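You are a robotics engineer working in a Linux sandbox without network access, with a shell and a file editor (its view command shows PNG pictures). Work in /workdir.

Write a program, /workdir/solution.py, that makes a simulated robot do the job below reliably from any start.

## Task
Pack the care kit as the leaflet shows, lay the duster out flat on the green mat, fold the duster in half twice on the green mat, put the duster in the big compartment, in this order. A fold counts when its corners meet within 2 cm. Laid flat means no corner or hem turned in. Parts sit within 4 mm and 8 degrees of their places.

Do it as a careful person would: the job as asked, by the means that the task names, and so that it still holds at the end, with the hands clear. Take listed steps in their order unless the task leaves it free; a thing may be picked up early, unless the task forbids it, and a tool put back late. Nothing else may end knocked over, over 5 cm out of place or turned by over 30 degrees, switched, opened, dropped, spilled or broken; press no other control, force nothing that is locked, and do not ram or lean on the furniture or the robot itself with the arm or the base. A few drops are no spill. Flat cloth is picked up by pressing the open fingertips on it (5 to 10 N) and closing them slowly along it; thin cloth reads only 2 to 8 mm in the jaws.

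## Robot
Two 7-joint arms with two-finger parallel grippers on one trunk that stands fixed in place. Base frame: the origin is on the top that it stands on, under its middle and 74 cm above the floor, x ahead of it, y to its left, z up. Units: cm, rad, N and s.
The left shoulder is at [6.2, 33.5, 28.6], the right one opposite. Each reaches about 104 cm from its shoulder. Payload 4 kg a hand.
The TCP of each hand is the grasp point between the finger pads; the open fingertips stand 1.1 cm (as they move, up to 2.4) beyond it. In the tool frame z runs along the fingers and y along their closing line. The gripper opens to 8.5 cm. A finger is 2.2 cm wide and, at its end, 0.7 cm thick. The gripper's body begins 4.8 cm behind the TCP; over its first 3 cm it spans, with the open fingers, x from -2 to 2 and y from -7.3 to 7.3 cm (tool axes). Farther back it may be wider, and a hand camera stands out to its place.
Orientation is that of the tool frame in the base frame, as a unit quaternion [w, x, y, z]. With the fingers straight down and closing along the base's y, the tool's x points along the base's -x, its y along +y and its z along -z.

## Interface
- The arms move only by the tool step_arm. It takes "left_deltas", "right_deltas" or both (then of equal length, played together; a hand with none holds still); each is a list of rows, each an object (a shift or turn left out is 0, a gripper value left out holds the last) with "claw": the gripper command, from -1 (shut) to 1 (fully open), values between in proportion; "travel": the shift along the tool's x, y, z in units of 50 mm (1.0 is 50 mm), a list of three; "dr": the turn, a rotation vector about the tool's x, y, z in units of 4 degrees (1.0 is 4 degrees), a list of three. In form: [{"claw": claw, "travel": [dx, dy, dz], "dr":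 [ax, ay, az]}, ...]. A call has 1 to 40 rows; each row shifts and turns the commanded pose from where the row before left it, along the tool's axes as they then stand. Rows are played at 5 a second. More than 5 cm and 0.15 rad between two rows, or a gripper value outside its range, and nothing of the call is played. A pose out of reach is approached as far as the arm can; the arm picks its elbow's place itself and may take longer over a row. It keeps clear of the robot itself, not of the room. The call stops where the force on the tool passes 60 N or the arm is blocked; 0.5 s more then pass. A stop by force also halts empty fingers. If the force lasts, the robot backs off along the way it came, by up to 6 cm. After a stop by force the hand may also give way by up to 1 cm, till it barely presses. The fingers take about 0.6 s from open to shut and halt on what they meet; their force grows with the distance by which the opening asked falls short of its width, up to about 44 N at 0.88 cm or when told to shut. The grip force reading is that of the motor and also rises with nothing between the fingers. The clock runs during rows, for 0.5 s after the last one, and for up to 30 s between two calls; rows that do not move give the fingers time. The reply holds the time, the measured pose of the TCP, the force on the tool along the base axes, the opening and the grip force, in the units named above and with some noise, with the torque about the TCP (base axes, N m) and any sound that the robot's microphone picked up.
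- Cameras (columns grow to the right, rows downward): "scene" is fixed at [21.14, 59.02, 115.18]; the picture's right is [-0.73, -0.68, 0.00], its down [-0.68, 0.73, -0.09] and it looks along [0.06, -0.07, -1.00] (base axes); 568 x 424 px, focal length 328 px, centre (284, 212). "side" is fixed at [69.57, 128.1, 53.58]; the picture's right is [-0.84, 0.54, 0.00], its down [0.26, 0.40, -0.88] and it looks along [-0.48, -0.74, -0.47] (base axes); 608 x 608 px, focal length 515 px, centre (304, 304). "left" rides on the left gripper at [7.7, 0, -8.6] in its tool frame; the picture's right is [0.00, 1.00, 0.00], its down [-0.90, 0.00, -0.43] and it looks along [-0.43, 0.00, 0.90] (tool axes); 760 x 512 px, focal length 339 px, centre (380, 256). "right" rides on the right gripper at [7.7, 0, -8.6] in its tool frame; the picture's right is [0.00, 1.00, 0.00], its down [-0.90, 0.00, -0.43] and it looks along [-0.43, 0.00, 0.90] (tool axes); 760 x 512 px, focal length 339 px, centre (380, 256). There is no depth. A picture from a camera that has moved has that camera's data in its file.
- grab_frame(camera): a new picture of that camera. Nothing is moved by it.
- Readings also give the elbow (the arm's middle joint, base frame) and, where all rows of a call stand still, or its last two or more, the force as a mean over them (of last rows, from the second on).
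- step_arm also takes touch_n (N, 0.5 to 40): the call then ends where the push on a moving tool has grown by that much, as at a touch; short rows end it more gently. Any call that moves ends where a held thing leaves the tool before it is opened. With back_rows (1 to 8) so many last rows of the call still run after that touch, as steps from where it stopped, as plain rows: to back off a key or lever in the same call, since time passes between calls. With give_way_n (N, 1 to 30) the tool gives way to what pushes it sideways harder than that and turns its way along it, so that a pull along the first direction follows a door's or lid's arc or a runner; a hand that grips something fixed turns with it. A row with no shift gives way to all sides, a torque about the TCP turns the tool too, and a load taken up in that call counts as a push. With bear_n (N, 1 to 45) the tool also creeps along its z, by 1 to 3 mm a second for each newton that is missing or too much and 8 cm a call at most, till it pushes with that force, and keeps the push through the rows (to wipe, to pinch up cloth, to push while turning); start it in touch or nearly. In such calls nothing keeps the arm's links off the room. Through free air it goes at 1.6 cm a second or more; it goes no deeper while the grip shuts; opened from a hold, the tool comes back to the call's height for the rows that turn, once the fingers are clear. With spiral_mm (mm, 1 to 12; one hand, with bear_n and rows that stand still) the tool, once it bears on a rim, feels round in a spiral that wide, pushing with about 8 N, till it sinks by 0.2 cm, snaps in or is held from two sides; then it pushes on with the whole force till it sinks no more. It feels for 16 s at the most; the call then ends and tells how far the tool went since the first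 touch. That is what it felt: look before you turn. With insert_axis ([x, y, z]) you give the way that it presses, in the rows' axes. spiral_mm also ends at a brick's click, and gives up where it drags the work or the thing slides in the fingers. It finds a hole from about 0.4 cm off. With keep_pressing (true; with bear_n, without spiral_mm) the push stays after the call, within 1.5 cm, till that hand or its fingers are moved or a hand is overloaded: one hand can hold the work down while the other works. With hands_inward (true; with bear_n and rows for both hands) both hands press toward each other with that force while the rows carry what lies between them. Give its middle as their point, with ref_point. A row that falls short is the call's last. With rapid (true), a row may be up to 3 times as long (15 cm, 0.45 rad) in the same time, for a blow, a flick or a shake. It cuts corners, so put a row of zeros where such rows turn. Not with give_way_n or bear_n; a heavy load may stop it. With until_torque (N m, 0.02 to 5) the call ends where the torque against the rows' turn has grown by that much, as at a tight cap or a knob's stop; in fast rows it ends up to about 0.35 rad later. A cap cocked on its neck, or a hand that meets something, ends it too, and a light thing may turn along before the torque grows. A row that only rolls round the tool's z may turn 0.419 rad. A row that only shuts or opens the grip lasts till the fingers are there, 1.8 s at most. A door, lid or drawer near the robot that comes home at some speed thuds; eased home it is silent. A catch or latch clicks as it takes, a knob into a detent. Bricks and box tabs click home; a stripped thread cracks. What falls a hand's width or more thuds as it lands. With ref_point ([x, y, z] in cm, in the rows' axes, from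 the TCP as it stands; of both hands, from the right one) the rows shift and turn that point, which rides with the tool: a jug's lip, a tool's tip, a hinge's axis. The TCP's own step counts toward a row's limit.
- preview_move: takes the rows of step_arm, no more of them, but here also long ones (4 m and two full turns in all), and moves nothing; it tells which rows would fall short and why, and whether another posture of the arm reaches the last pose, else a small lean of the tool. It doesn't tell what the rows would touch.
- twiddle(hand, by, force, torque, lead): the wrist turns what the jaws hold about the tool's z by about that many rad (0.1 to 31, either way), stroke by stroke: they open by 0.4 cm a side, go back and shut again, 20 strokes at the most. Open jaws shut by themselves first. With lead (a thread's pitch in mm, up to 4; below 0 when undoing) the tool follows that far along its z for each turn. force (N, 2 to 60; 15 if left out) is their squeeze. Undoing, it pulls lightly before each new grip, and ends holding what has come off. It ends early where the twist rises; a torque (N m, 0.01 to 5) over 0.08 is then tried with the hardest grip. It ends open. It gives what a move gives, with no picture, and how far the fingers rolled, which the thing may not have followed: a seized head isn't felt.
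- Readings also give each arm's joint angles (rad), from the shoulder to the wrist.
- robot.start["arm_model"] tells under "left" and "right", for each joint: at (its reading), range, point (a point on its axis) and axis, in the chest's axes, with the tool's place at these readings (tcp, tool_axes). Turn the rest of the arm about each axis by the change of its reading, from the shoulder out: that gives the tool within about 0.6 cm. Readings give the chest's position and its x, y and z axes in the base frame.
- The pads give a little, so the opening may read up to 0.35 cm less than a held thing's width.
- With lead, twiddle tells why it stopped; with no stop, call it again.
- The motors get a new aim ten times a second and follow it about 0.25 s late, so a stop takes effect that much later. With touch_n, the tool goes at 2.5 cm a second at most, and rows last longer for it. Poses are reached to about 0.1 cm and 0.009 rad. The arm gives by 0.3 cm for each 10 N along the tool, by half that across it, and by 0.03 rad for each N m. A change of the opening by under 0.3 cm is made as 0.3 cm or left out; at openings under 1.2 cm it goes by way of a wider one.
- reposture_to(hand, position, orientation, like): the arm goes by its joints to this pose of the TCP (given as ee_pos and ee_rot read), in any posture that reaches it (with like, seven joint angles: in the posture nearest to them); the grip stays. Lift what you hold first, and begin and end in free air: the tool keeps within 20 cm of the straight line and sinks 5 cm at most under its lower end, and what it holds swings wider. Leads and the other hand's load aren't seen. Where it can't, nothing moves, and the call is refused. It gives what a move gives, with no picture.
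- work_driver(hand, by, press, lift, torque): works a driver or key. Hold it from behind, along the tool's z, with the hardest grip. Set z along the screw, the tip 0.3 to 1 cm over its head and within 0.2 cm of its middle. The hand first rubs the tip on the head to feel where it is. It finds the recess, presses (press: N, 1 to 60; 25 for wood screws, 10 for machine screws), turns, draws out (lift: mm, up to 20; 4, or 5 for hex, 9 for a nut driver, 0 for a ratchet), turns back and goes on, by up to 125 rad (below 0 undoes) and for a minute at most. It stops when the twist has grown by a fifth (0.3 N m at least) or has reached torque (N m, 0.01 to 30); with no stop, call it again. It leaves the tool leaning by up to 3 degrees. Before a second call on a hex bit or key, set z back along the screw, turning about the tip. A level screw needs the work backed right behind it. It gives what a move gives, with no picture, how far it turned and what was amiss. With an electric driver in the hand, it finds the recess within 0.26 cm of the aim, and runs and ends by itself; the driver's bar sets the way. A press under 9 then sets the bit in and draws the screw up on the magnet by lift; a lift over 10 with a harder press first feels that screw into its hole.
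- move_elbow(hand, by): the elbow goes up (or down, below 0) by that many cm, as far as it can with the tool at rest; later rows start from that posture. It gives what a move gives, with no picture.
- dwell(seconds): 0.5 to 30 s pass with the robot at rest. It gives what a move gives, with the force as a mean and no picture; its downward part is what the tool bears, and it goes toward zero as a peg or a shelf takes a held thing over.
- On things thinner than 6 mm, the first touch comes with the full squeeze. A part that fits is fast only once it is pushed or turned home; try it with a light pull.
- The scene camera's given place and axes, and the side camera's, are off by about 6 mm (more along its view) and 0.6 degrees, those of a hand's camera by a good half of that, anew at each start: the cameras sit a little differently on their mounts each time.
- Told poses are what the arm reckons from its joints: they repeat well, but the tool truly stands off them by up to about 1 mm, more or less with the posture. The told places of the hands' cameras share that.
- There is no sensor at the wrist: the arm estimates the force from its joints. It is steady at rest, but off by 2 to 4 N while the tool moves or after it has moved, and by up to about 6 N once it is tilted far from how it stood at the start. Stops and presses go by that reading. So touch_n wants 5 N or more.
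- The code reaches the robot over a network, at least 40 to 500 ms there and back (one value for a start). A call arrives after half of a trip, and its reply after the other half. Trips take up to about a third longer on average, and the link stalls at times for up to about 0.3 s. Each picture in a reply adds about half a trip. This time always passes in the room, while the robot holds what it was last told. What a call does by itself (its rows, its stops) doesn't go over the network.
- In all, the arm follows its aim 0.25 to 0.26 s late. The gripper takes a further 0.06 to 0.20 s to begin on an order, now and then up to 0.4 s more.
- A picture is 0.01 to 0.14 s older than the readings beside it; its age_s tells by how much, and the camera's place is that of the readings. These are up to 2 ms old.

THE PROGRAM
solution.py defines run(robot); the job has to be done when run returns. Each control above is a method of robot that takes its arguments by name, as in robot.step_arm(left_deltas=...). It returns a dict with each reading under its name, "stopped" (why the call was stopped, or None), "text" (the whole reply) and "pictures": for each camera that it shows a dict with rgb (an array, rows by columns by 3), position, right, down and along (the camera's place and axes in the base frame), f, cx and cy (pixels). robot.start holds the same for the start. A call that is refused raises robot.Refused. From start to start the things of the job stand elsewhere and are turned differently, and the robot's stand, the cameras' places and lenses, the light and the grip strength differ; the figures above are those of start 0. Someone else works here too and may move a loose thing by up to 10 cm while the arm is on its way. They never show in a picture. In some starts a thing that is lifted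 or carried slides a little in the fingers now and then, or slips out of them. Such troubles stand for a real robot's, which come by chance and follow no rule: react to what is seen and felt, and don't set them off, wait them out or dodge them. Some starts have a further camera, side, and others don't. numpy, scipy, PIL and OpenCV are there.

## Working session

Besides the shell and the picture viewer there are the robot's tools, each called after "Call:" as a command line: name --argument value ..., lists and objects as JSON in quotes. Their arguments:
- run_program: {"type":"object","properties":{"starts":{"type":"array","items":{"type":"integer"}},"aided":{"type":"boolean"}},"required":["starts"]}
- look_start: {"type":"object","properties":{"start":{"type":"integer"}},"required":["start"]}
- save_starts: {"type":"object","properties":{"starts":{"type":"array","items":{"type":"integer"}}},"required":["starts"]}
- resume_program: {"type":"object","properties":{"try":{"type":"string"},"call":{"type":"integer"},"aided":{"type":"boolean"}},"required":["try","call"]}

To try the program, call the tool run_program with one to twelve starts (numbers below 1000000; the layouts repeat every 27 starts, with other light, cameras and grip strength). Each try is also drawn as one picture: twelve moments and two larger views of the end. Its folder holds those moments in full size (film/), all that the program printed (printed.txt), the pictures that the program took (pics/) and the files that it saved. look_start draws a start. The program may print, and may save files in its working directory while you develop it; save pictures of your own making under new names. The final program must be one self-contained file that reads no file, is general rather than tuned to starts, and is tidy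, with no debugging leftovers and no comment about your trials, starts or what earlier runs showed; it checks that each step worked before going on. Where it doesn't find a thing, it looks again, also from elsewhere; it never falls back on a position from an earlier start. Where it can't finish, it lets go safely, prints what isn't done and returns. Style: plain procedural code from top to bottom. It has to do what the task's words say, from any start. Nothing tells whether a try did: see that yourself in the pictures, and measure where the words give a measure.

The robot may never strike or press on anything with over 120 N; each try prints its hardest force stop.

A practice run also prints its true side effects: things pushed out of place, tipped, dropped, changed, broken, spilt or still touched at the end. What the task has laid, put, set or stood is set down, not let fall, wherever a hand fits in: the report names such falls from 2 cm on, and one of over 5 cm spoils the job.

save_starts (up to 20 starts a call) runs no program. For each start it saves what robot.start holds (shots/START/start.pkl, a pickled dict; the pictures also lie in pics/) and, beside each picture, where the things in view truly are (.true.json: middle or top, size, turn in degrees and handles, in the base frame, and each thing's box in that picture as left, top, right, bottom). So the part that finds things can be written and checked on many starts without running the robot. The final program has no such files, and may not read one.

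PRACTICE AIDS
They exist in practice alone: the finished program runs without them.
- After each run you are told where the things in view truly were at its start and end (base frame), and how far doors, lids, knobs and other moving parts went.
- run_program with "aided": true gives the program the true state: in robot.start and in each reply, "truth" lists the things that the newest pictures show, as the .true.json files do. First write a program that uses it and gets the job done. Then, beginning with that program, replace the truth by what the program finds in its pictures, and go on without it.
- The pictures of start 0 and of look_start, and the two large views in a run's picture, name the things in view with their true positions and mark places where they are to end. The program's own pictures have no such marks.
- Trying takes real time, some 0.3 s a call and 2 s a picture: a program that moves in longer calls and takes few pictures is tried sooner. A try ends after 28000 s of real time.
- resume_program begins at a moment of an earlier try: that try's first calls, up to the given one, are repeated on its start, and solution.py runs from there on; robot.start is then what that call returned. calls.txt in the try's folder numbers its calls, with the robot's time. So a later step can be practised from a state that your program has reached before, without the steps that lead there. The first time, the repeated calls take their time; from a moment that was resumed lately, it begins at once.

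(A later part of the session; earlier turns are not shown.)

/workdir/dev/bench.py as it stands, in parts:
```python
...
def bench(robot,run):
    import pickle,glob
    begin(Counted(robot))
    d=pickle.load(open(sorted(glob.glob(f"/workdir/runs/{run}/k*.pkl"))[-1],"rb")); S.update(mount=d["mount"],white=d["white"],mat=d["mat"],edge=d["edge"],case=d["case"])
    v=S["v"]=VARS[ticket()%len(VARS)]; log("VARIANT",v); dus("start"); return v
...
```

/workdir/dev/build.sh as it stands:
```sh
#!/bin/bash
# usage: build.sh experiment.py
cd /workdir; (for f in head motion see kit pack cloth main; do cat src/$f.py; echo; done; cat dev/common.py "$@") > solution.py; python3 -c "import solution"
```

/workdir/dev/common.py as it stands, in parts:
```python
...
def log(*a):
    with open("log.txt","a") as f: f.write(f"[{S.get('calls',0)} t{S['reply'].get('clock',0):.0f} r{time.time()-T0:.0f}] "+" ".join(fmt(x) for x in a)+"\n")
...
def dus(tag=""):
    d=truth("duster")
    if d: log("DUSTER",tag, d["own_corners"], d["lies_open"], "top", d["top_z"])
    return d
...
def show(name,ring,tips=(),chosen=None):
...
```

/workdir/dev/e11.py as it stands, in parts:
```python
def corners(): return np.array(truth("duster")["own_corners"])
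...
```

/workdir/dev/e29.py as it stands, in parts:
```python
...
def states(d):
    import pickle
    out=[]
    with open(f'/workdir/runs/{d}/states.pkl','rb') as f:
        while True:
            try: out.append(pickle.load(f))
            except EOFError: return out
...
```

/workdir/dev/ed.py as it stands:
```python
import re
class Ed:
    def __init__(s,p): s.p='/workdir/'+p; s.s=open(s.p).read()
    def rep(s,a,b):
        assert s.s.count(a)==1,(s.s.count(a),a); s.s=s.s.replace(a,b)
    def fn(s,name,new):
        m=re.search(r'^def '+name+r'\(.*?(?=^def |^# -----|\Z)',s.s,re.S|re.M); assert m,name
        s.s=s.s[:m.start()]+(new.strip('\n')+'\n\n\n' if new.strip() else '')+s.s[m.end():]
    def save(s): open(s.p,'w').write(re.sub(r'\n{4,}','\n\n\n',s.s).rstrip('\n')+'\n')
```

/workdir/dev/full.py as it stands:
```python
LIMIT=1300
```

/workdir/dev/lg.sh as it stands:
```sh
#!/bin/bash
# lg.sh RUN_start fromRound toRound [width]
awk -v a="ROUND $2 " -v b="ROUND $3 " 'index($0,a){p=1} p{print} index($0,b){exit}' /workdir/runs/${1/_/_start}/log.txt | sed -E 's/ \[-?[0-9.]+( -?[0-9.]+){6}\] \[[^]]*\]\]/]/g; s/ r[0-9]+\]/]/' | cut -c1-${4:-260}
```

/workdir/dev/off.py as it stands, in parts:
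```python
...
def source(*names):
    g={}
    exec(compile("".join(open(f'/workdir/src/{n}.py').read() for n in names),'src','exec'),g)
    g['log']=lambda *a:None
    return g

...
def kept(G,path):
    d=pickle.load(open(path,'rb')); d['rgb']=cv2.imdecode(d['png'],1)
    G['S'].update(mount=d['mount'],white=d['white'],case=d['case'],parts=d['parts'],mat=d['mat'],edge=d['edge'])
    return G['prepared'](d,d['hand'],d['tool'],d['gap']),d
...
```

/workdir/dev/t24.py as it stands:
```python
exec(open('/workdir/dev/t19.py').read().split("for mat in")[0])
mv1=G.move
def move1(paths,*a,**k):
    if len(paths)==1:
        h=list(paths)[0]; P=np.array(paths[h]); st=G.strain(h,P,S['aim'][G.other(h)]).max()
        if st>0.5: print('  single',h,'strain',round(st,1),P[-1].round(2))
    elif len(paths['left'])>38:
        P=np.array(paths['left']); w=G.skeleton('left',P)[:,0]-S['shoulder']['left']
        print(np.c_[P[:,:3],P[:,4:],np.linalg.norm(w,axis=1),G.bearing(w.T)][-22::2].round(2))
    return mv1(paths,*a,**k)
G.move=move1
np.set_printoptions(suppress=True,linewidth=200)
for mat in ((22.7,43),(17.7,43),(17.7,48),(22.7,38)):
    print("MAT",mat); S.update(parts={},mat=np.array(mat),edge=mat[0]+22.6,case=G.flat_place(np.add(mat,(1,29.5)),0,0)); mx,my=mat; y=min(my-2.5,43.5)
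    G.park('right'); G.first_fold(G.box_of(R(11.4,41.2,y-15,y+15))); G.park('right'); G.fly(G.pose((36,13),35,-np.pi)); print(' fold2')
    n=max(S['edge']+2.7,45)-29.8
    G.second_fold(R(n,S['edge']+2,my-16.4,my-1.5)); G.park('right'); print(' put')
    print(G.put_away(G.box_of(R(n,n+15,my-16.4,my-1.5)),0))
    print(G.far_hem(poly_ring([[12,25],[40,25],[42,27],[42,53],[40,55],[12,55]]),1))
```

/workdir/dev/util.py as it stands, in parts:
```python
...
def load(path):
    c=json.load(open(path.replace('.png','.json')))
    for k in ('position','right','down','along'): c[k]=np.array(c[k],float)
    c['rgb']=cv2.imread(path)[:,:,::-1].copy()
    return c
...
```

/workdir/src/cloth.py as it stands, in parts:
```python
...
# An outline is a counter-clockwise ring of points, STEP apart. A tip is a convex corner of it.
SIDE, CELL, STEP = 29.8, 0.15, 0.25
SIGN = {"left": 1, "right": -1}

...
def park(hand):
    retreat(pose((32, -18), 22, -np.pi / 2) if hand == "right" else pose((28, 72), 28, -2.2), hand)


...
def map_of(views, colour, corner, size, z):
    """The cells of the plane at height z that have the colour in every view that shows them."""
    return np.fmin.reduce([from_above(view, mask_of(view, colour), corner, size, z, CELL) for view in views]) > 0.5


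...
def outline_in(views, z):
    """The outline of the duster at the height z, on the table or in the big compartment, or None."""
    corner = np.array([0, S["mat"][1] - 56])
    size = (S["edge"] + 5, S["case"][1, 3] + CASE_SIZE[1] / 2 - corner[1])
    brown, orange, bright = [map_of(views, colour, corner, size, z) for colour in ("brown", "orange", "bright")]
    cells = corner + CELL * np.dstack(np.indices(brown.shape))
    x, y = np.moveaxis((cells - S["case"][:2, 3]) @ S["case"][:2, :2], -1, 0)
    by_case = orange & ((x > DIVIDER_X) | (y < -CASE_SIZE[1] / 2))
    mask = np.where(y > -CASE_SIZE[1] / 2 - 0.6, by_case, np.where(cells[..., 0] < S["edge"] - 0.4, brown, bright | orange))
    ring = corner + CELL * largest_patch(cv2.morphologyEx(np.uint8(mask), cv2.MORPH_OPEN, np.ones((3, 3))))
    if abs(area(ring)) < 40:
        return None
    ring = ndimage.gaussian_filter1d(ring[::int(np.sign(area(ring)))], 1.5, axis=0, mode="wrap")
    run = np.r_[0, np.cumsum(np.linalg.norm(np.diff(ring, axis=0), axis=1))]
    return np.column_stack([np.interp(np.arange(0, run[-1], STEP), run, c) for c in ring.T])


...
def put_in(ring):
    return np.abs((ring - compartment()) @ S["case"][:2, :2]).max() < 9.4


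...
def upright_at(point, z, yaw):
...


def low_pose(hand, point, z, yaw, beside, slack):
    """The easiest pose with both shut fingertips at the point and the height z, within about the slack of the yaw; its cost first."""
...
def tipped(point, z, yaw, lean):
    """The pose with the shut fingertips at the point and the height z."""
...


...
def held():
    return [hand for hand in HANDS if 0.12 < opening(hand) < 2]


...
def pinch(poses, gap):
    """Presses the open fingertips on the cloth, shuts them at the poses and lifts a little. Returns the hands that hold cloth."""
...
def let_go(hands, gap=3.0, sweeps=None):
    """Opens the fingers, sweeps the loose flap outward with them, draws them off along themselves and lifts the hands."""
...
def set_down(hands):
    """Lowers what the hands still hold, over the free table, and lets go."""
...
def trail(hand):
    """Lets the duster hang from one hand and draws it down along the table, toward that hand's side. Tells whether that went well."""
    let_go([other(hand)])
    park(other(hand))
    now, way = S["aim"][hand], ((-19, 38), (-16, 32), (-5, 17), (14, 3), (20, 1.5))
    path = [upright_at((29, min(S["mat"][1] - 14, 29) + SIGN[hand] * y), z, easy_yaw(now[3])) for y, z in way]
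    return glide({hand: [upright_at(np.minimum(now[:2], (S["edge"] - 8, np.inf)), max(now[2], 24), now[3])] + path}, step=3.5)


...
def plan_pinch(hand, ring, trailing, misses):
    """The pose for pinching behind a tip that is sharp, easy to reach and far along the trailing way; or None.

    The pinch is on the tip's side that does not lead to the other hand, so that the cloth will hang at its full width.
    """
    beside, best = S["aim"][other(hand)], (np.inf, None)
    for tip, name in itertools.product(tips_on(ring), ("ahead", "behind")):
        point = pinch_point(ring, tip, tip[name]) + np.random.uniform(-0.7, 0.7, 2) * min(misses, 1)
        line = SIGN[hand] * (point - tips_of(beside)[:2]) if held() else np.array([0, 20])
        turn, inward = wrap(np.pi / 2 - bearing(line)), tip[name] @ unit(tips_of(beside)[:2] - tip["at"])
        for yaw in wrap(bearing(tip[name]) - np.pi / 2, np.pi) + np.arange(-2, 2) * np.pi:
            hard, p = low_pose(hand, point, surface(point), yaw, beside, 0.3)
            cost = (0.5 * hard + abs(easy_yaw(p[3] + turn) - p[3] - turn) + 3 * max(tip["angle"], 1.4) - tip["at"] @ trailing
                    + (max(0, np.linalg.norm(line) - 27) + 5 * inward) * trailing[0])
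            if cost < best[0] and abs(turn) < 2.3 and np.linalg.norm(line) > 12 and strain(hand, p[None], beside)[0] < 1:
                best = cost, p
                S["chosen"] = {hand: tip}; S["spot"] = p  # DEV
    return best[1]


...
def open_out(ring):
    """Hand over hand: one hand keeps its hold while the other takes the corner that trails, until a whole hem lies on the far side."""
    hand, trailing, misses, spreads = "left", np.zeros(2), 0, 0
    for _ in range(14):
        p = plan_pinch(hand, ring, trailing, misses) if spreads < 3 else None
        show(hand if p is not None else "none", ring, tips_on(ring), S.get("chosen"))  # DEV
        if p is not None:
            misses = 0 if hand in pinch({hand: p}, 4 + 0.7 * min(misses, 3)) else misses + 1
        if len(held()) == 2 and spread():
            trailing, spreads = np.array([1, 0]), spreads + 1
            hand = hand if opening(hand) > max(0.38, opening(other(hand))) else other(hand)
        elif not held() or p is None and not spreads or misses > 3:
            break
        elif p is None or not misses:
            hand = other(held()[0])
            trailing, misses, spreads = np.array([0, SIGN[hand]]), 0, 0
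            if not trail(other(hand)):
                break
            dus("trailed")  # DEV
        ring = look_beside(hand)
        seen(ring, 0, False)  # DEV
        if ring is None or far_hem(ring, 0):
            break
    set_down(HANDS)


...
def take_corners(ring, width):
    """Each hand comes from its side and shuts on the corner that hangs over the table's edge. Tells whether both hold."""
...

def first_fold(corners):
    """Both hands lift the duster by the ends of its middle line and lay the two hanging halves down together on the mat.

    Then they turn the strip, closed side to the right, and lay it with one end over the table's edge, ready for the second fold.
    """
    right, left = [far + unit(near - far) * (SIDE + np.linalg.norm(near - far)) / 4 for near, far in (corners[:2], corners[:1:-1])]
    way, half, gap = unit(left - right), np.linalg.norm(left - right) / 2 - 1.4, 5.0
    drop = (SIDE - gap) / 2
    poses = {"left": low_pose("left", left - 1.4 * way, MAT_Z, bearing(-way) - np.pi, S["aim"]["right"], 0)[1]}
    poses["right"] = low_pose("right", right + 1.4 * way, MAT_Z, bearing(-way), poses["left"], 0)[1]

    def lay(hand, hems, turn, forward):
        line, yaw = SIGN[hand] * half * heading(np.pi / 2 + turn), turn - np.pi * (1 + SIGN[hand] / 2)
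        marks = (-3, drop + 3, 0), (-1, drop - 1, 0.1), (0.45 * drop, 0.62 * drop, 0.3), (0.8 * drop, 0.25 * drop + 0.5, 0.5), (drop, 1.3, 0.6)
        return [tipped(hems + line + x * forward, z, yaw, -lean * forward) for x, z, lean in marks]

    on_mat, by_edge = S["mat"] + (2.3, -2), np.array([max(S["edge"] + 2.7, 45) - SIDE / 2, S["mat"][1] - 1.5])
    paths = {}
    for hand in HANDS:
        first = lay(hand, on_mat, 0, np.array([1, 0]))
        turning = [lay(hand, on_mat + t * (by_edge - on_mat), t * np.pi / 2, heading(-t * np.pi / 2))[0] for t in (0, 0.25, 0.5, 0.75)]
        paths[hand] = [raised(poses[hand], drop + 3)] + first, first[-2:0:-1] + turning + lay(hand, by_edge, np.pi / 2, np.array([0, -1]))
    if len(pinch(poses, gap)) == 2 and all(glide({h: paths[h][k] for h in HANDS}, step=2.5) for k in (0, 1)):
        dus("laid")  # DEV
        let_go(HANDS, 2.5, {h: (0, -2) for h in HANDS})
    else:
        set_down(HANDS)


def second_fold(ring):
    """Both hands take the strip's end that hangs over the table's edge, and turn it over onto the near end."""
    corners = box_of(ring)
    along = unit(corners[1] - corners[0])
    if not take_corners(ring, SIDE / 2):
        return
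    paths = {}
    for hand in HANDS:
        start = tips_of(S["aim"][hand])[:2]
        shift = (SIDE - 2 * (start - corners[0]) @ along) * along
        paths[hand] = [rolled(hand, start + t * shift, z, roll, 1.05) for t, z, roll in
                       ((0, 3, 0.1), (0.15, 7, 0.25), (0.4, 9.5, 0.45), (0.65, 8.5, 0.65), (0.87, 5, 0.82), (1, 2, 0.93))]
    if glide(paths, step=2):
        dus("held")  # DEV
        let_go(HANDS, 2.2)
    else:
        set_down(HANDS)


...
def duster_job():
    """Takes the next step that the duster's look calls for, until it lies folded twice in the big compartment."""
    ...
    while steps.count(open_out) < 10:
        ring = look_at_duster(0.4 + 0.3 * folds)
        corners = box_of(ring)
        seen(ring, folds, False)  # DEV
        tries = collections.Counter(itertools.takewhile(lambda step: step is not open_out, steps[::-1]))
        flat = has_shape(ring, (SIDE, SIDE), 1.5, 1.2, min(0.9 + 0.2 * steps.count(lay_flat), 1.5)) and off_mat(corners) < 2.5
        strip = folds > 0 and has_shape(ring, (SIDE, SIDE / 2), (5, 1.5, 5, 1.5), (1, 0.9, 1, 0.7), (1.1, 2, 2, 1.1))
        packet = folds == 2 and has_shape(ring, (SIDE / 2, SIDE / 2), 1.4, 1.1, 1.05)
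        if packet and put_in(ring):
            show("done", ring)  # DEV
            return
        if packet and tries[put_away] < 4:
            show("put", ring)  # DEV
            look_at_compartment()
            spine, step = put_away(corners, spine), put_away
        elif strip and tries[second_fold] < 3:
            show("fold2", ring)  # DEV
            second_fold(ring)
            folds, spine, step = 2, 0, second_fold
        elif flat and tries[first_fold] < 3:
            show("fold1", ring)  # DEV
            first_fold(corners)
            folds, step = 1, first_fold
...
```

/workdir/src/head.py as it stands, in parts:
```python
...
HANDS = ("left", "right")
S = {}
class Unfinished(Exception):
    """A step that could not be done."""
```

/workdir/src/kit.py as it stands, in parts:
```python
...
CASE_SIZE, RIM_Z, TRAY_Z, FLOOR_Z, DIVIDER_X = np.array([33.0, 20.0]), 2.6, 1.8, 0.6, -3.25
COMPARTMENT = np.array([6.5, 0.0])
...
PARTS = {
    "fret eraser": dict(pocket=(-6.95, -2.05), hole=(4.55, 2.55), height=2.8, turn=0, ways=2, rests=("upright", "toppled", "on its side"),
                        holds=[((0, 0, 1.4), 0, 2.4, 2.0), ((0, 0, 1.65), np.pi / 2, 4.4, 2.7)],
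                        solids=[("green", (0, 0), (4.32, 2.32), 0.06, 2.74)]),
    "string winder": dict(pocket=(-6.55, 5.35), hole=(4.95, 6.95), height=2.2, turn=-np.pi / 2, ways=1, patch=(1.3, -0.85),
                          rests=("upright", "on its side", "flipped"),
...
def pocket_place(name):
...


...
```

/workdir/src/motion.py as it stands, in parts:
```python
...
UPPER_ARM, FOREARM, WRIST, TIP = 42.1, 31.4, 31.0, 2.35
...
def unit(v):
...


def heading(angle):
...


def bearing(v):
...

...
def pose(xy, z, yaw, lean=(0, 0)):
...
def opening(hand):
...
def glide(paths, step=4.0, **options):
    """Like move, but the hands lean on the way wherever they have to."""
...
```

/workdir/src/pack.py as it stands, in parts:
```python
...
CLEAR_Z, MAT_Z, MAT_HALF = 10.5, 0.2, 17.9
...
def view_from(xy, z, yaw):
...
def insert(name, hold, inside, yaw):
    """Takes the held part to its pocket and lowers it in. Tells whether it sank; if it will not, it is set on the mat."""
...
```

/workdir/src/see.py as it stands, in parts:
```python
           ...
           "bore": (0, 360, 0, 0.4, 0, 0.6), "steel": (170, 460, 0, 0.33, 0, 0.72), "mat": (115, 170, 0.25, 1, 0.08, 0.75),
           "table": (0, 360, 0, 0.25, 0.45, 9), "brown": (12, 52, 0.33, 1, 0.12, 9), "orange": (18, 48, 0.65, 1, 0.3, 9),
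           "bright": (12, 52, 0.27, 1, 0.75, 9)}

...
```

```bash
cd /workdir && python3 - <<'E'
import sys; sys.path.insert(0,'dev')
from ed import Ed
e=Ed('src/cloth.py')
e.fn('first_fold','''
def first_fold(corners):
    """Both hands lift the duster by the ends of its middle line, turn it, and draw the two hanging halves down together on the mat.

    The strip then lies with its closed side to the right and one end over the table's edge, ready for the second fold.
    """
    right, left = [far + unit(near - far) * (SIDE + np.linalg.norm(near - far)) / 4 for near, far in (corners[:2], corners[:1:-1])]
    way, half, gap = unit(left - right), np.linalg.norm(left - right) / 2 - 1.4, 5.0
    poses = {"left": low_pose("left", left - 1.4 * way, MAT_Z, bearing(-way) - np.pi, S["aim"]["right"], 0)[1]}
    poses["right"] = low_pose("right", right + 1.4 * way, MAT_Z, bearing(-way), poses["left"], 0)[1]
    drop, start, hems = (SIDE - gap) / 2, (left + right) / 2, np.array([S["edge"] + 2.7 - SIDE / 2, S["mat"][1] - 1.5])
    off_column = np.arcsin(np.clip((29 - hems[0] + half) / (WRIST + TIP), 0, 0.5))

    def at(hand, middle, z, share, lean):
        turn = share * np.pi / 2
        return tipped(middle + SIGN[hand] * half * heading(np.pi / 2 + turn), z, turn - np.pi * (1 + SIGN[hand] / 2),
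                      (-share * off_column * (hand == "left"), lean))

    turning = [(start + t * (hems + (0, 6) - start), drop + 3, t, 0) for t in np.linspace(0, 1, 5)]
    laying = [(hems - (0, y), z, 1, lean) for y, z, lean in ((-5, drop + 0.6, 0), (3.5, drop - 2.5, 0.2), (0.8 * drop, 0.3 * drop, 0.5), (drop, 1.3, 0.6))]
    if len(pinch(poses, gap)) == 2 and glide({h: [at(h, *mark) for mark in turning + laying] for h in HANDS}, step=2.5):
        dus("laid")  # DEV
        let_go(HANDS, 2.5, {h: (0, -2) for h in HANDS})
    else:
        set_down(HANDS)
''')
e.rep('''    if not take_corners(ring, SIDE / 2):
        return
''','''    if not take_corners(ring, SIDE / 2) or opening("left") < TWO_LAYERS:
        return let_go(HANDS) if held() else None
''')
e.rep('SIDE, CELL, STEP = 29.8, 0.15, 0.25','SIDE, CELL, STEP = 29.8, 0.15, 0.25\nONE_LAYER, TWO_LAYERS = 0.08, 0.245')
e.rep('if 0.12 < opening(hand) < 2]','if ONE_LAYER < opening(hand) < 2]')
e.rep('pose((28, 72), 28, -2.2)','pose((20, 74), 28, -2.2)')
e.rep('''upright_at(np.minimum(now[:2], (S["edge"] - 8, np.inf)), max(now[2], 24), now[3])''','''upright_at((29, now[1]), max(now[2], 24), now[3])''')
e.rep('if spreads < 3 else None','if spreads < 2 and misses < 2 else None')
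e.rep('''        elif not held() or p is None and not spreads or misses > 3:
            break
''','''        elif not held() or p is None and not spreads + misses:
            break
''')
e.rep('4 + 0.7 * min(misses, 3))','4 + misses)')
e.rep('np.random.uniform(-0.7, 0.7, 2) * min(misses, 1)','np.random.uniform(-1, 1, 2) * (0.2 + 0.5 * misses)')
e.rep('''                    + (max(0, np.linalg.norm(line) - 27) + 5 * inward) * trailing[0])''','''                    + (max(0, np.linalg.norm(line) - 27) + 5 * inward) * trailing[0] + np.random.uniform(0, 0.3 + 2 * misses))''')
e.save()
E
cat > dev/t31.py <<'E'
import sys; sys.path.insert(0,'/workdir/dev')
import off,glob,pickle,numpy as np,cv2
G=off.source('head','motion','see','kit','pack','cloth'); S=G['S']
T=[]
for run,n in (('143',17),('136',8),('155',8),('147',26),('143',25)):
    d='/workdir/runs/069_start'+run; st={}
    with open(d+'/states.pkl','rb') as f:
        try:
            while 1: s=pickle.load(f); st[s['n']]=s
        except EOFError: pass
    s=st[n]; V=[off.kept(G,d+'/k%03d.pkl'%k)[0] for k in (s['k']-1,s['k'])]; m=G['compartment']()
    col=[]
    for c in (1,2):
        im=np.fmin.reduce([G['from_above'](v,v['hsv'][...,c].copy(),m-12,(24,24),1.4,0.06) for v in V])[:400,:400]
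        col.append(cv2.applyColorMap(np.uint8(np.clip(np.nan_to_num(im)*(255 if c==1 else 200),0,255)),cv2.COLORMAP_JET))
        print(run,c,np.percentile(im[150:250,150:250],[1,50,99]).round(2),'wall',np.percentile(im[355:385,100:300],[1,50,99]).round(2),'floor',np.percentile(im[340:350,100:300],[1,50,99]).round(2))
    T.append(np.vstack(col))
cv2.imwrite('/tmp/a.png',np.hstack(T))
E
python3 dev/t31.py; dev/build.sh dev/full.py; python3 dev/t24.py 2>&1 | head -90
```

```text
143 1 [0.72 0.79 0.82] wall [0.01 0.3  0.71] floor [0.47 0.55 0.66]
143 2 [0.8  0.97 1.05] wall [0.19 0.64 1.01] floor [0.25 0.38 0.5 ]
136 1 [0.67 0.79 0.81] wall [0.03 0.46 0.72] floor [0.41 0.51 0.64]
136 2 [0.88 0.98 1.05] wall [0.18 0.57 0.98] floor [0.27 0.37 0.5 ]
155 1 [0.76 0.79 0.81] wall [0.01 0.18 0.7 ] floor [0.43 0.53 0.65]
155 2 [0.9  0.99 1.05] wall [0.19 0.61 1.  ] floor [0.23 0.32 0.45]
147 1 [0.76 0.78 0.81] wall [0.   0.27 0.72] floor [0.44 0.53 0.64]
147 2 [0.88 0.97 1.04] wall [0.2  0.6  0.97] floor [0.24 0.34 0.45]
143 1 [0.72 0.79 0.84] wall [0.01 0.41 0.77] floor [0.42 0.52 0.81]
143 2 [0.66 0.92 1.06] wall [0.17 0.59 0.97] floor [0.17 0.3  0.75]
MAT (22.7, 43)
  n 2 strain 0.0 maxlean {'left': np.float64(0.0), 'right': np.float64(0.0)} end {'left': [26.3, 54.1, 7.47, -4.71, 0.0, 0.0], 'right': [26.3, 26.9, 7.47, -1.57, 0.0, 0.0]}
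  n 4 strain 0.0 maxlean {'left': np.float64(0.0), 'right': np.float64(0.0)} end {'left': [26.3, 54.1, 2.47, -4.71, 0.0, 0.0], 'right': [26.3, 26.9, 2.47, -1.57, 0.0, 0.0]}
  n 10 strain 0.0 maxlean {'left': np.float64(0.0), 'right': np.float64(0.0)} end {'left': [26.3, 54.1, 2.57, -4.71, 0.0, 0.0], 'right': [26.3, 26.9, 2.57, -1.57, 0.0, 0.0]}
  n 1 strain 0.0 maxlean {'left': np.float64(0.0), 'right': np.float64(0.0)} end {'left': [26.3, 54.1, 5.05, -4.71, 0.0, 0.0], 'right': [26.3, 26.9, 5.05, -1.57, 0.0, 0.0]}
  n 33 strain 0.3 maxlean {'left': np.float64(0.67), 'right': np.float64(0.64)} end {'left': [20.13, 27.79, 3.15, -3.14, -0.29, 0.6], 'right': [46.7, 27.77, 3.24, 0.0, 0.0, 0.6]}
  n 1 strain 0.0 maxlean {'left': np.float64(0.67), 'right': np.float64(0.6)} end {'left': [20.13, 25.79, 3.15, -3.14, -0.29, 0.6], 'right': [46.7, 25.77, 3.24, 0.0, 0.0, 0.6]}
  n 5 strain 0.0 maxlean {'left': np.float64(0.67), 'right': np.float64(0.6)} end {'left': [21.2, 23.57, 12.29, -3.14, -0.29, 0.6], 'right': [46.7, 23.51, 12.54, 0.0, 0.0, 0.6]}
 fold2
  n 2 strain 0.0 maxlean {'left': np.float64(1.05), 'right': np.float64(1.05)} end {'left': [46.71, 38.56, -0.78, -0.25, -0.26, -1.02], 'right': [46.71, 29.54, -0.78, -2.89, -0.26, 1.02]}
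  n 12 strain 0.0 maxlean {'left': np.float64(1.05), 'right': np.float64(1.05)} end {'left': [47.51, 41.69, 1.38, -0.25, -0.26, -1.02], 'right': [47.51, 26.41, 1.38, -2.89, -0.26, 1.02]}
  n 23 strain 0.0 maxlean {'left': np.float64(1.05), 'right': np.float64(1.05)} end {'left': [19.2, 41.75, 3.17, -2.92, 0.0, -1.05], 'right': [19.2, 26.35, 3.17, -0.22, 0.0, 1.05]}
  n 5 strain 0.0 maxlean {'left': np.float64(1.05), 'right': np.float64(1.05)} end {'left': [19.2, 45.22, 11.16, -2.92, 0.0, -1.05], 'right': [19.2, 22.88, 11.16, -0.22, 0.0, 1.05]}
 put
1.5707963267948966
{'right': {'at': array([41.999992, 25.      ], dtype=float32), 'way': array([-0.70710642,  0.70710714])}, 'left': {'at': array([42.000008, 55.      ], dtype=float32), 'way': array([-0.70710714, -0.70710642])}}
MAT (17.7, 43)
  n 2 strain 0.0 maxlean {'left': np.float64(0.0), 'right': np.float64(0.0)} end {'left': [26.3, 54.1, 7.47, -4.71, 0.0, 0.0], 'right': [26.3, 26.9, 7.47, -1.57, 0.0, 0.0]}
  n 4 strain 0.0 maxlean {'left': np.float64(0.0), 'right': np.float64(0.0)} end {'left': [26.3, 54.1, 2.47, -4.71, 0.0, 0.0], 'right': [26.3, 26.9, 2.47, -1.57, 0.0, 0.0]}
  n 10 strain 0.0 maxlean {'left': np.float64(0.0), 'right': np.float64(0.0)} end {'left': [26.3, 54.1, 2.57, -4.71, 0.0, 0.0], 'right': [26.3, 26.9, 2.57, -1.57, 0.0, 0.0]}
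  n 1 strain 0.0 maxlean {'left': np.float64(0.0), 'right': np.float64(0.0)} end {'left': [26.3, 54.1, 5.05, -4.71, 0.0, 0.0], 'right': [26.3, 26.9, 5.05, -1.57, 0.0, 0.0]}
  n 36 strain 0.7 maxlean {'left': np.float64(0.75), 'right': np.float64(0.65)} end {'left': [15.46, 27.82, 3.02, -3.14, -0.45, 0.6], 'right': [41.83, 27.68, 3.17, 0.0, -0.06, 0.65]}
  n 1 strain 0.0 maxlean {'left': np.float64(0.75), 'right': np.float64(0.65)} end {'left': [15.46, 25.82, 3.02, -3.14, -0.45, 0.6], 'right': [41.83, 25.68, 3.17, 0.0, -0.06, 0.65]}
  n 5 strain 0.0 maxlean {'left': np.float64(0.75), 'right': np.float64(0.65)} end {'left': [17.1, 23.64, 11.95, -3.14, -0.45, 0.6], 'right': [42.04, 23.26, 12.35, 0.0, -0.06, 0.65]}
  single right strain 1.6 [ 32.14 -17.91  21.99  -1.57  -0.06  -0.04]
strain right [38.31  6.94 16.19 -0.61 -0.1   0.57] 1.6
 fold2
  n 2 strain 0.0 maxlean {'left': np.float64(1.05), 'right': np.float64(1.05)} end {'left': [41.71, 38.56, -0.78, -0.25, -0.26, -1.02], 'right': [41.71, 29.54, -0.78, -2.89, -0.26, 1.02]}
  n 12 strain 0.0 maxlean {'left': np.float64(1.05), 'right': np.float64(1.05)} end {'left': [42.51, 41.69, 1.38, -0.25, -0.26, -1.02], 'right': [42.51, 26.41, 1.38, -2.89, -0.26, 1.02]}
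  n 23 strain 0.0 maxlean {'left': np.float64(1.05), 'right': np.float64(1.05)} end {'left': [18.2, 41.75, 3.17, -2.92, 0.0, -1.05], 'right': [18.2, 26.35, 3.17, -0.22, 0.0, 1.05]}
  n 5 strain 0.0 maxlean {'left': np.float64(1.05), 'right': np.float64(1.05)} end {'left': [18.2, 45.22, 11.16, -2.92, 0.0, -1.05], 'right': [18.2, 22.88, 11.16, -0.22, 0.0, 1.05]}
 put
1.5707963267948966
{'right': {'at': array([41.999992, 25.      ], dtype=float32), 'way': array([-0.70710642,  0.70710714])}, 'left': {'at': array([42.000008, 55.      ], dtype=float32), 'way': array([-0.70710714, -0.70710642])}}
MAT (17.7, 48)
  n 2 strain 0.0 maxlean {'left': np.float64(0.0), 'right': np.float64(0.0)} end {'left': [26.3, 57.1, 7.47, -4.71, 0.0, 0.0], 'right': [26.3, 29.9, 7.47, -1.57, 0.0, 0.0]}
  n 4 strain 0.0 maxlean {'left': np.float64(0.0), 'right': np.float64(0.0)} end {'left': [26.3, 57.1, 2.47, -4.71, 0.0, 0.0], 'right': [26.3, 29.9, 2.47, -1.57, 0.0, 0.0]}
  n 10 strain 0.0 maxlean {'left': np.float64(0.0), 'right': np.float64(0.0)} end {'left': [26.3, 57.1, 2.57, -4.71, 0.0, 0.0], 'right': [26.3, 29.9, 2.57, -1.57, 0.0, 0.0]}
  n 1 strain 0.0 maxlean {'left': np.float64(0.0), 'right': np.float64(0.0)} end {'left': [26.3, 57.1, 5.05, -4.71, 0.0, 0.0], 'right': [26.3, 29.9, 5.05, -1.57, 0.0, 0.0]}
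  n 35 strain 0.4 maxlean {'left': np.float64(0.75), 'right': np.float64(0.73)} end {'left': [15.46, 32.82, 3.02, -3.14, -0.45, 0.6], 'right': [41.88, 32.65, 3.14, 0.0, -0.08, 0.66]}
  n 1 strain 0.0 maxlean {'left': np.float64(0.75), 'right': np.float64(0.67)} end {'left': [15.46, 30.82, 3.02, -3.14, -0.45, 0.6], 'right': [41.88, 30.65, 3.14, 0.0, -0.08, 0.66]}
  n 5 strain 0.0 maxlean {'left': np.float64(0.75), 'right': np.float64(0.67)} end {'left': [17.1, 28.64, 11.95, -3.14, -0.45, 0.6], 'right': [42.18, 28.19, 12.28, 0.0, -0.08, 0.66]}
 fold2
  n 2 strain 0.0 maxlean {'left': np.float64(1.05), 'right': np.float64(1.05)} end {'left': [41.71, 43.56, -0.78, -0.25, -0.26, -1.02], 'right': [41.71, 34.54, -0.78, -2.89, -0.26, 1.02]}
  n 12 strain 0.0 maxlean {'left': np.float64(1.05), 'right': np.float64(1.05)} end {'left': [42.51, 46.69, 1.38, -0.25, -0.26, -1.02], 'right': [42.51, 31.41, 1.38, -2.89, -0.26, 1.02]}
  n 23 strain 0.0 maxlean {'left': np.float64(1.05), 'right': np.float64(1.12)} end {'left': [18.2, 46.75, 3.17, -2.92, 0.0, -1.05], 'right': [18.35, 31.28, 3.03, -0.22, -0.08, 1.11]}
  n 5 strain 0.0 maxlean {'left': np.float64(1.05), 'right': np.float64(1.12)} end {'left': [18.2, 50.22, 11.16, -2.92, 0.0, -1.05], 'right': [18.62, 27.69, 10.78, -0.22, -0.08, 1.11]}
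 put
1.5707963267948966
{'right': {'at': array([41.999992, 25.      ], dtype=float32), 'way': array([-0.70710642,  0.70710714])}, 'left': {'at': array([42.000008, 55.      ], dtype=float32), 'way': array([-0.70710714, -0.70710642])}}
MAT (22.7, 38)
  n 2 strain 0.0 maxlean {'left': np.float64(0.08), 'right': np.float64(0.0)} end {'left': [26.3, 49.11, 7.55, -4.71, 0.0, -0.07], 'right': [26.3, 21.9, 7.47, -1.57, 0.0, 0.0]}
  n 4 strain 0.0 maxlean {'left': np.float64(0.08), 'right': np.float64(0.0)} end {'left': [26.3, 49.11, 2.55, -4.71, 0.0, -0.07], 'right': [26.3, 21.9, 2.47, -1.57, 0.0, 0.0]}
  n 10 strain 0.0 maxlean {'left': np.float64(0.08), 'right': np.float64(0.0)} end {'left': [26.3, 49.13, 2.64, -4.71, 0.0, -0.07], 'right': [26.3, 21.9, 2.57, -1.57, 0.0, 0.0]}
  n 1 strain 0.0 maxlean {'left': np.float64(0.08), 'right': np.float64(0.0)} end {'left': [26.3, 49.13, 5.13, -4.71, 0.0, -0.07], 'right': [26.3, 21.9, 5.05, -1.57, 0.0, 0.0]}
  n 33 strain 0.1 maxlean {'left': np.float64(0.67), 'right': np.float64(0.6)} end {'left': [20.13, 22.79, 3.15, -3.14, -0.29, 0.6], 'right': [46.7, 22.77, 3.24, 0.0, 0.0, 0.6]}
  n 1 strain 0.0 maxlean {'left': np.float64(0.67), 'right': np.float64(0.6)} end {'left': [20.13, 20.79, 3.15, -3.14, -0.29, 0.6], 'right': [46.7, 20.77, 3.24, 0.0, 0.0, 0.6]}
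  n 5 strain 0.0 maxlean {'left': np.float64(0.67), 'right': np.float64(0.6)} end {'left': [21.2, 18.57, 12.29, -3.14, -0.29, 0.6], 'right': [46.7, 18.51, 12.54, 0.0, 0.0, 0.6]}
 fold2
  n 2 strain 0.0 maxlean {'left': np.float64(1.05), 'right': np.float64(1.05)} end {'left': [46.71, 33.56, -0.78, -0.25, -0.26, -1.02], 'right': [46.71, 24.54, -0.78, -2.89, -0.26, 1.02]}
  n 12 strain 0.0 maxlean {'left': np.float64(1.05), 'right': np.float64(1.05)} end {'left': [47.51, 36.69, 1.38, -0.25, -0.26, -1.02], 'right': [47.51, 21.41, 1.38, -2.89, -0.26, 1.02]}
  n 23 strain 0.0 maxlean {'left': np.float64(1.05), 'right': np.float64(1.05)} end {'left': [19.2, 36.75, 3.17, -2.92, 0.0, -1.05], 'right': [19.2, 21.35, 3.17, -0.22, 0.0, 1.05]}
  n 5 strain 0.0 maxlean {'left': np.float64(1.05), 'right': np.float64(1.05)} end {'left': [19.2, 40.22, 11.16, -2.92, 0.0, -1.05], 'right': [19.2, 17.88, 11.16, -0.22, 0.0, 1.05]}
 put
1.5707963267948966
{'right': {'at': array([41.999992, 25.      ], dtype=float32), 'way': array([-0.70710642,  0.70710714])}, 'left': {'at': array([42.000008, 55.      ], dtype=float32), 'way': array([-0.70710714, -0.70710642])}}
```

View /tmp/a.png

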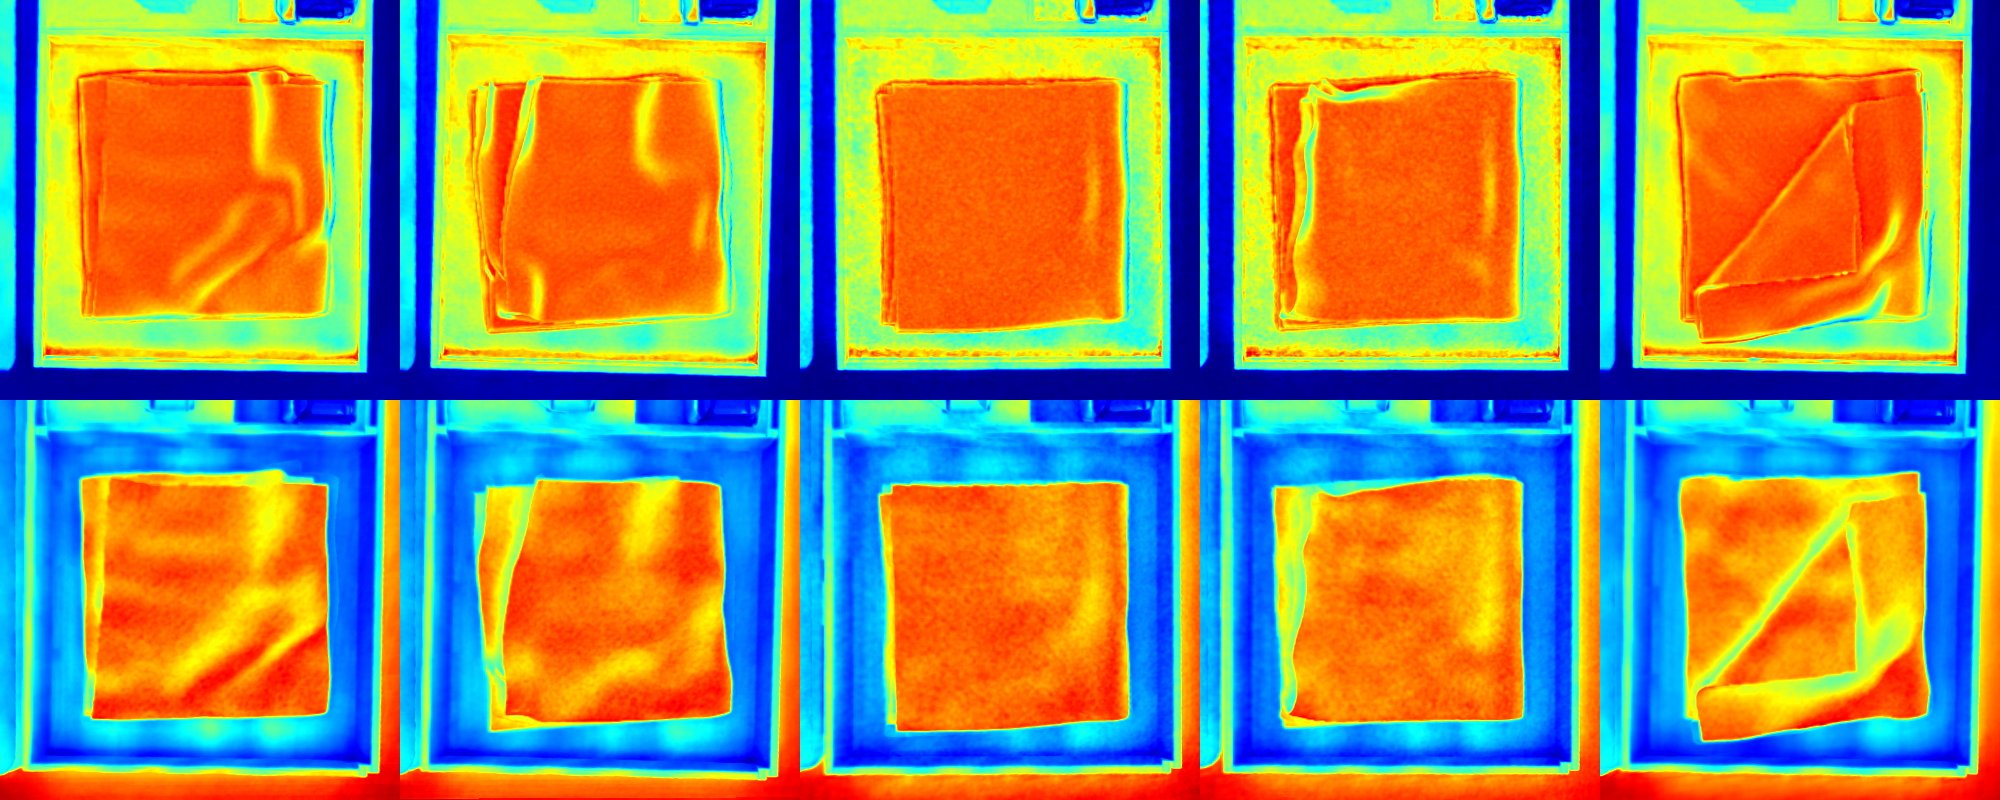

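```bash
cd /workdir && python3 - <<'E'
import sys; sys.path.insert(0,'dev')
from ed import Ed
e=Ed('src/see.py')
e.rep('''"orange": (18, 48, 0.65, 1, 0.3, 9),
           "bright": (12, 52, 0.27, 1, 0.75, 9)}''','''"orange": (18, 48, 0.67, 1, 0.4, 9),
           "tan": (12, 52, 0.27, 1, 0.6, 9), "bright": (12, 52, 0.27, 1, 0.75, 9)}''')
e.save()
e=Ed('src/cloth.py')
e.rep('''brown, orange, bright = [map_of(views, colour, corner, size, z) for colour in ("brown", "orange", "bright")]''','''brown, orange, tan, bright = [map_of(views, colour, corner, size, z) for colour in ("brown", "orange", "tan", "bright")]''')
e.rep('''    by_case = orange & ((x > DIVIDER_X) | (y < -CASE_SIZE[1] / 2))
''','''    by_case = orange & ((x > DIVIDER_X) | (y < -CASE_SIZE[1] / 2)) | tan & (np.maximum(np.abs(x - COMPARTMENT[0]), np.abs(y)) < 8.7)
''')
e.rep('''            show("put", ring)  # DEV
''','''            show("put", ring)  # DEV
            corner_views(corners[0], spine)  # DEV
''')
e.rep('''        if packet and put_in(ring):
''','''        if folds == 2 and put_in(ring): corner_views(corners[0], spine)  # DEV
        if packet and put_in(ring):
''')
e.save()
E
cat >> dev/common.py <<'E'
def corner_views(c,spine):
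    if spine==0: return
    view_from(c+(2,2)-7.7*heading(-np.pi/2+np.pi), 15, -np.pi/2) if 0 else None
    for yaw in (-np.pi/2,-np.pi):
        view_from(c+(2,2)+7.7*heading(yaw), 15, yaw); log("CORNER VIEW",S["nkeep"],c)
E
cat > dev/e30.py <<'E'
VARS=[{}]
def run(robot):
    mat=np.array([t for t in robot.start["truth"] if t["name"]=="green mat"][0]["top"][:2])
    bench(robot,"069_start136" if mat[0]<20 else "069_start155")
    S.update(parts={n:pocket_place(n) for n in PARTS},packed=list(PARTS),missed=[],limit=1e9)
    def stop(*a): raise Unfinished("open out")
    globals()["open_out"]=stop
    try: duster_job(); log("DONE")
    except Unfinished as e: log("FAIL",e)
E
python3 - <<'E'
import numpy as np
# where does the camera sit at yaw 0?
import sys; sys.path.insert(0,'/workdir/dev'); import off
G=off.source('head','motion'); print(G['carried'](G['tool_place'](G['pose']((0,0),15,0)),[7.7,0,-8.6]))
E
dev/build.sh dev/bench.py dev/e30.py; python3 dev/t30.py >/dev/null
```

```text
[-7.7  0.  23.6]
```

Call:
resume_program --try "069_start136" --call 202 --aided true

```text
start 136: the program ran to its end; ended at 641 s after 99 calls; force stops 0; side effects: none; picture: runs/070_start136/film.png
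truly, at the start (base frame, cm): string wax stick middle [11.3, 97.1, 3.2], turned -39.0 degrees; cleaner bottle middle [-5.5, 83.9, 4.3], turned -74.0 degrees; lemon oil bottle middle [32.3, 96.5, 3.8], turned -24.0 degrees; pick tin middle [5.5, 87.5, 1.5], turned -25.0 degrees; steel slide middle [12.1, 92.8, 2.8], turned -87.0 degrees; fret eraser middle [20.6, 97.4, 1.4], turned 137.0 degrees; string winder middle [20.3, 88.8, 1.1], turned -173.0 degrees; duster middle [20.9, 14.8, 2.3], its own corners [[12.5, 11.1, 0.6], [16.4, 16.3, 0.1], [24.0, 23.3, 0.1], [21.7, 5.9, 0.1]], 21% lying open; green mat top [17.7, 43.0, 0.2], turned 90.0 degrees; big compartment top [25.2, 72.5, 0.6], turned 90.0 degrees; folded teal t-shirt middle [20.0, -12.5, 3.1], turned 91.0 degrees; folded teal t-shirt middle [19.7, -12.9, 1.0], turned 89.0 degrees
truly, at the end (base frame, cm): string wax stick middle [6.0, 73.6, 3.8], turned -41.0 degrees; cleaner bottle middle [5.6, 65.2, 4.9], turned -30.0 degrees; lemon oil bottle middle [5.8, 69.7, 4.4], turned -26.0 degrees; pick tin middle [6.4, 78.7, 2.1], turned -28.0 degrees; steel slide middle [11.6, 65.1, 3.4], turned -92.0 degrees; fret eraser middle [11.9, 69.9, 2.0], turned 86.0 degrees; string winder middle [12.6, 77.3, 1.7], turned 87.0 degrees; duster middle [25.3, 71.1, 1.0], its own corners [[18.8, 63.9, 1.5], [18.9, 63.6, 1.4], [19.0, 63.5, 1.1], [19.0, 63.8, 0.9]], 26% lying open; green mat top [17.7, 43.0, 0.2], turned 90.0 degrees; big compartment top [25.5, 71.4, 0.6], turned 87.0 degrees; care case middle [19.0, 71.8, 1.3], turned 87.0 degrees; folded teal t-shirt middle [20.0, -12.5, 3.1], turned 91.0 degrees; folded teal t-shirt middle [19.7, -12.9, 1.0], turned 89.0 degrees; leaflet middle [-12.1, 58.0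, 13.3], turned 88.0 degrees
```

```bash
cd /workdir; python3 dev/sum.py 070; python3 dev/packets.py 070; dev/lg.sh 070_136 1 2 330
```

```text
== 070_start136 {}
 -> 1.00 z0.1,0.8,0.4,1.2 | a0.97 1.00 s0.1,-0.7,-0.5,-0.2 b0.6,0.6,0.9,0.1
1 hem2 slid rim 23.11 52.45 [0.22@1.7 0.15@1.9] span25.8>25.9 -> 1.00 z0.3,0.1,0.1,0.8 | a0.98 1.00 s-0.0,-0.1,-0.4,-0.6 b0.4,0.6,0.4,0.3
3 fold1 [0.22@13.0 0.18@13.0] -> 0.50 z-2.3,-1.3,1.0,0.9 d0.6,29.2,28.1,28.7,27.6,1.1
4 fold2 rim 27.95 42.48 [0.30@1.8 0.30@11.8] -> 0.27 z0.9,0.8,0.5,0.3 d0.8,0.8,1.8,0.2,1.1,1.0 | a0.99 1.00 s0.4,0.1,-0.3,-0.4 b0.5,0.4,0.2,0.4
5 put [0.37@13.7 2.15@66.3] -> 0.26 z1.5,1.4,1.1,0.9 d0.3,0.5,0.2,0.1,0.2,0.3 | a0.96 1.00 s0.1,-0.5,-0.3,-0.6 b0.4,0.3,0.1,0.3
6 doneDONE
070_start136  4 fold2 strip [[13.9, 42.3, 0.9], [12.8, 42.3, 1.0], [41.5, 42.3, -1.3], [42.0, 41.9, -2.3]]
       corners {left: [0.30 [1.83 2.25]], right: [0.30 [11.78 12.28]]}
      DUSTER held  max 1.5 [[-1.0, 0.0], [-0.3, 0.1], [-1.4, -0.5]] z [0.8 0.9 2.9 2.9]
      SEEN 2 0 ope max 1.7 [[-1.0, -0.1], [-1.1, 0.1], [-1.7, -0.4]] z [0.3 0.5 0.8 0.9]
      DUSTER scoop max 1.6 [[-0.9, 0.0], [-1.1, 0.1], [-1.6, -0.2]] z [0.3 0.5 0.8 0.8]
       scooped {left: [0.37 [13.70 14.45]], right: [2.15 [66.28 66.39]]}
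      DUSTER put [ max 0.4 [[0.0, -0.3], [-0.1, -0.2], [-0.2, 0.1]] z [0.9 1.1 1.4 1.5]
      SEEN 2 0 ope max 0.4 [[0.0, -0.3], [-0.1, -0.2], [-0.2, 0.1]] z [0.9 1.1 1.4 1.5]
[5 t394] ROUND 1 hem
[6 t399] move {left: [[35.21 49.27 12.85 -1.57 0.00 0.00] [-0.19 -0.06 0.02 0.01 -0.00 0.00] [-0.50 0.60 -1.70] 0.00]} None
[7 t403] move {right: [[35.44 30.22 12.85 -1.57 0.00 0.00] [0.15 -0.11 0.32 -0.00 0.00 0.00] [0.80 -0.70 -1.40] 0.00]} None
[8 t405] move {left: [[35.21 49.27 7.85 -1.57 0.00 0.00] [-0.27 -0.00 0.07 0.01 -0.00 0.00] [-1.00 -0.70 -0.40] 0.00], right: [[35.44 30.22 7.85 -1.57 0.00 0.00] [0.05 -0.07 0.25 -0.00 0.00 0.00] [1.20 1.20 -0.80] 0.00]} None
[9 t407] move {left: [[35.21 49.27 2.85 -1.57 0.00 0.00] [-0.29 0.03 0.05 0.01 -0.00 0.00] [-1.00 0.70 -1.00] 0.00], right: [[35.44 30.22 2.85 -1.57 0.00 0.00] [0.08 -0.02 0.21 -0.00 0.00 0.00] [1.00 0.50 -0.50] 0.00]} None
[10 t410] move {left: [[29.79 48.10 2.85 -1.57 0.00 0.00] [0.14 0.07 -0.14 0.01 0.01 0.01] [4.40 0.20 7.40] 0.00], right: [[29.79 27.90 2.85 -1.57 0.00 0.00] [0.52 0.37 -0.16 -0.00 0.01 0.02] [4.60 3.40 6.80] 0.00]} None
[10 t410] DUSTER slid [[35.20 23.40 0.40] [10.80 26.10 0.80] [11.10 55.30 0.40] [35.40 52.20 1.40]] 0.83 top 3.40
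[11 t411] move {left: [[29.79 48.10 11.85 -1.57 0.00 0.00] [-0.31 -0.05 -0.49 0.01 -0.00 0.00] [-0.40 0.30 -1.70] 0.00], right: [[29.79 27.90 11.85 -1.57 0.00 0.00] [0.00 0.01 -0.89 -0.00 0.00 0.00] [1.40 0.20 -1.80] 0.00]} None
[12 t414] move {right: [[32.14 -17.91 21.99 -1.57 -0.06 -0.04] [-0.06 -0.11 -1.09 0.00 0.00 0.01] [1.80 1.00 -1.10] 0.00]} None
[13 t416] move {left: [[32.27 51.74 34.97 -1.57 -0.12 -0.10] [-0.28 -0.08 -0.50 0.01 0.00 0.00] [-1.10 0.10 -1.10] 8.47]} None
[15 t420] move {left: [[36.04 12.48 35.00 -3.14 -0.02 0.01] [0.00 -0.19 -0.68 0.01 -0.00 0.01] [-0.70 1.70 -0.50] 8.47]} None
[17 t425] move {left: [[30.43 47.46 12.85 -1.61 0.00 0.00] [-0.19 -0.20 -0.56 0.01 0.00 -0.00] [-0.10 -0.70 -1.30] 0.00]} None
[18 t428] move {right: [[30.06 28.21 12.85 -1.73 0.00 0.00] [0.06 -0.04 -0.84 -0.00 0.00 0.00] [1.20 0.70 -0.90] 0.00]} None
[19 t430] move {left: [[30.43 47.46 7.85 -1.61 0.00 0.00] [-0.24 -0.06 -0.52 0.01 0.00 -0.00] [0.60 -0.10 -2.40] 0.00], right: [[30.06 28.21 7.85 -1.73 0.00 0.00] [0.07 -0.03 -0.95 -0.00 0.00 0.00] [0.90 0.30 -0.30] 0.00]} None
[20 t431] move {left: [[30.43 47.46 2.85 -1.61 0.00 0.00] [-0.30 -0.05 -0.13 0.01 0.00 -0.00] [-2.50 -0.20 11.30] 0.00], right: [[30.06 28.21 2.85 -1.73 0.00 0.00] [0.08 0.09 -0.16 -0.00 0.00 0.00] [-1.20 -2.30 11.50] 0.00]} None
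[21 t435] move {left: [[38.29 47.93 2.65 -1.57 0.00 0.00] [-0.38 -0.06 -0.13 0.00 -0.00 0.00] [-2.60 -1.50 5.10] 0.00], right: [[38.29 27.73 2.65 -1.57 0.00 0.00] [-0.09 0.24 -0.15 0.00 -0.00 0.01] [-2.80 1.20 7.10] 0.00]} None
[21 t435] DUSTER slid [[42.60 23.00 -0.50] [13.40 24.60 0.80] [13.60 53.50 0.30] [42.70 51.90 -1.50]] 0.97 top 0.80
[22 t436] move {left: [[38.29 47.93 11.65 -1.57 0.00 0.00] [-0.31 -0.04 -0.30 0.00 -0.00 0.00] [0.50 1.70 -1.50] 0.00], right: [[38.29 27.73 11.65 -1.57 0.00 0.00] [-0.02 -0.03 -0.68 0.00 -0.00 0.00] [0.80 -0.20 -1.90] 0.00]} None
[23 t440] move {right: [[32.14 -17.91 21.99 -1.57 -0.06 -0.04] [-0.03 -0.10 -0.81 0.00 0.00 0.01] [2.10 -0.10 -0.70] 0.00]} None
[24 t441] move {left: [[32.27 51.74 34.97 -1.57 -0.12 -0.10] [-0.32 -0.13 -0.26 0.01 0.00 0.00] [1.00 -0.30 -1.60] 8.47]} None
[26 t445] move {left: [[36.04 12.48 35.00 -3.14 -0.02 0.01] [-0.11 -0.20 -0.36 0.00 -0.00 0.01] [-0.40 -0.20 -1.60] 8.47]} None
[27 t445] ROUND 2 slid
```

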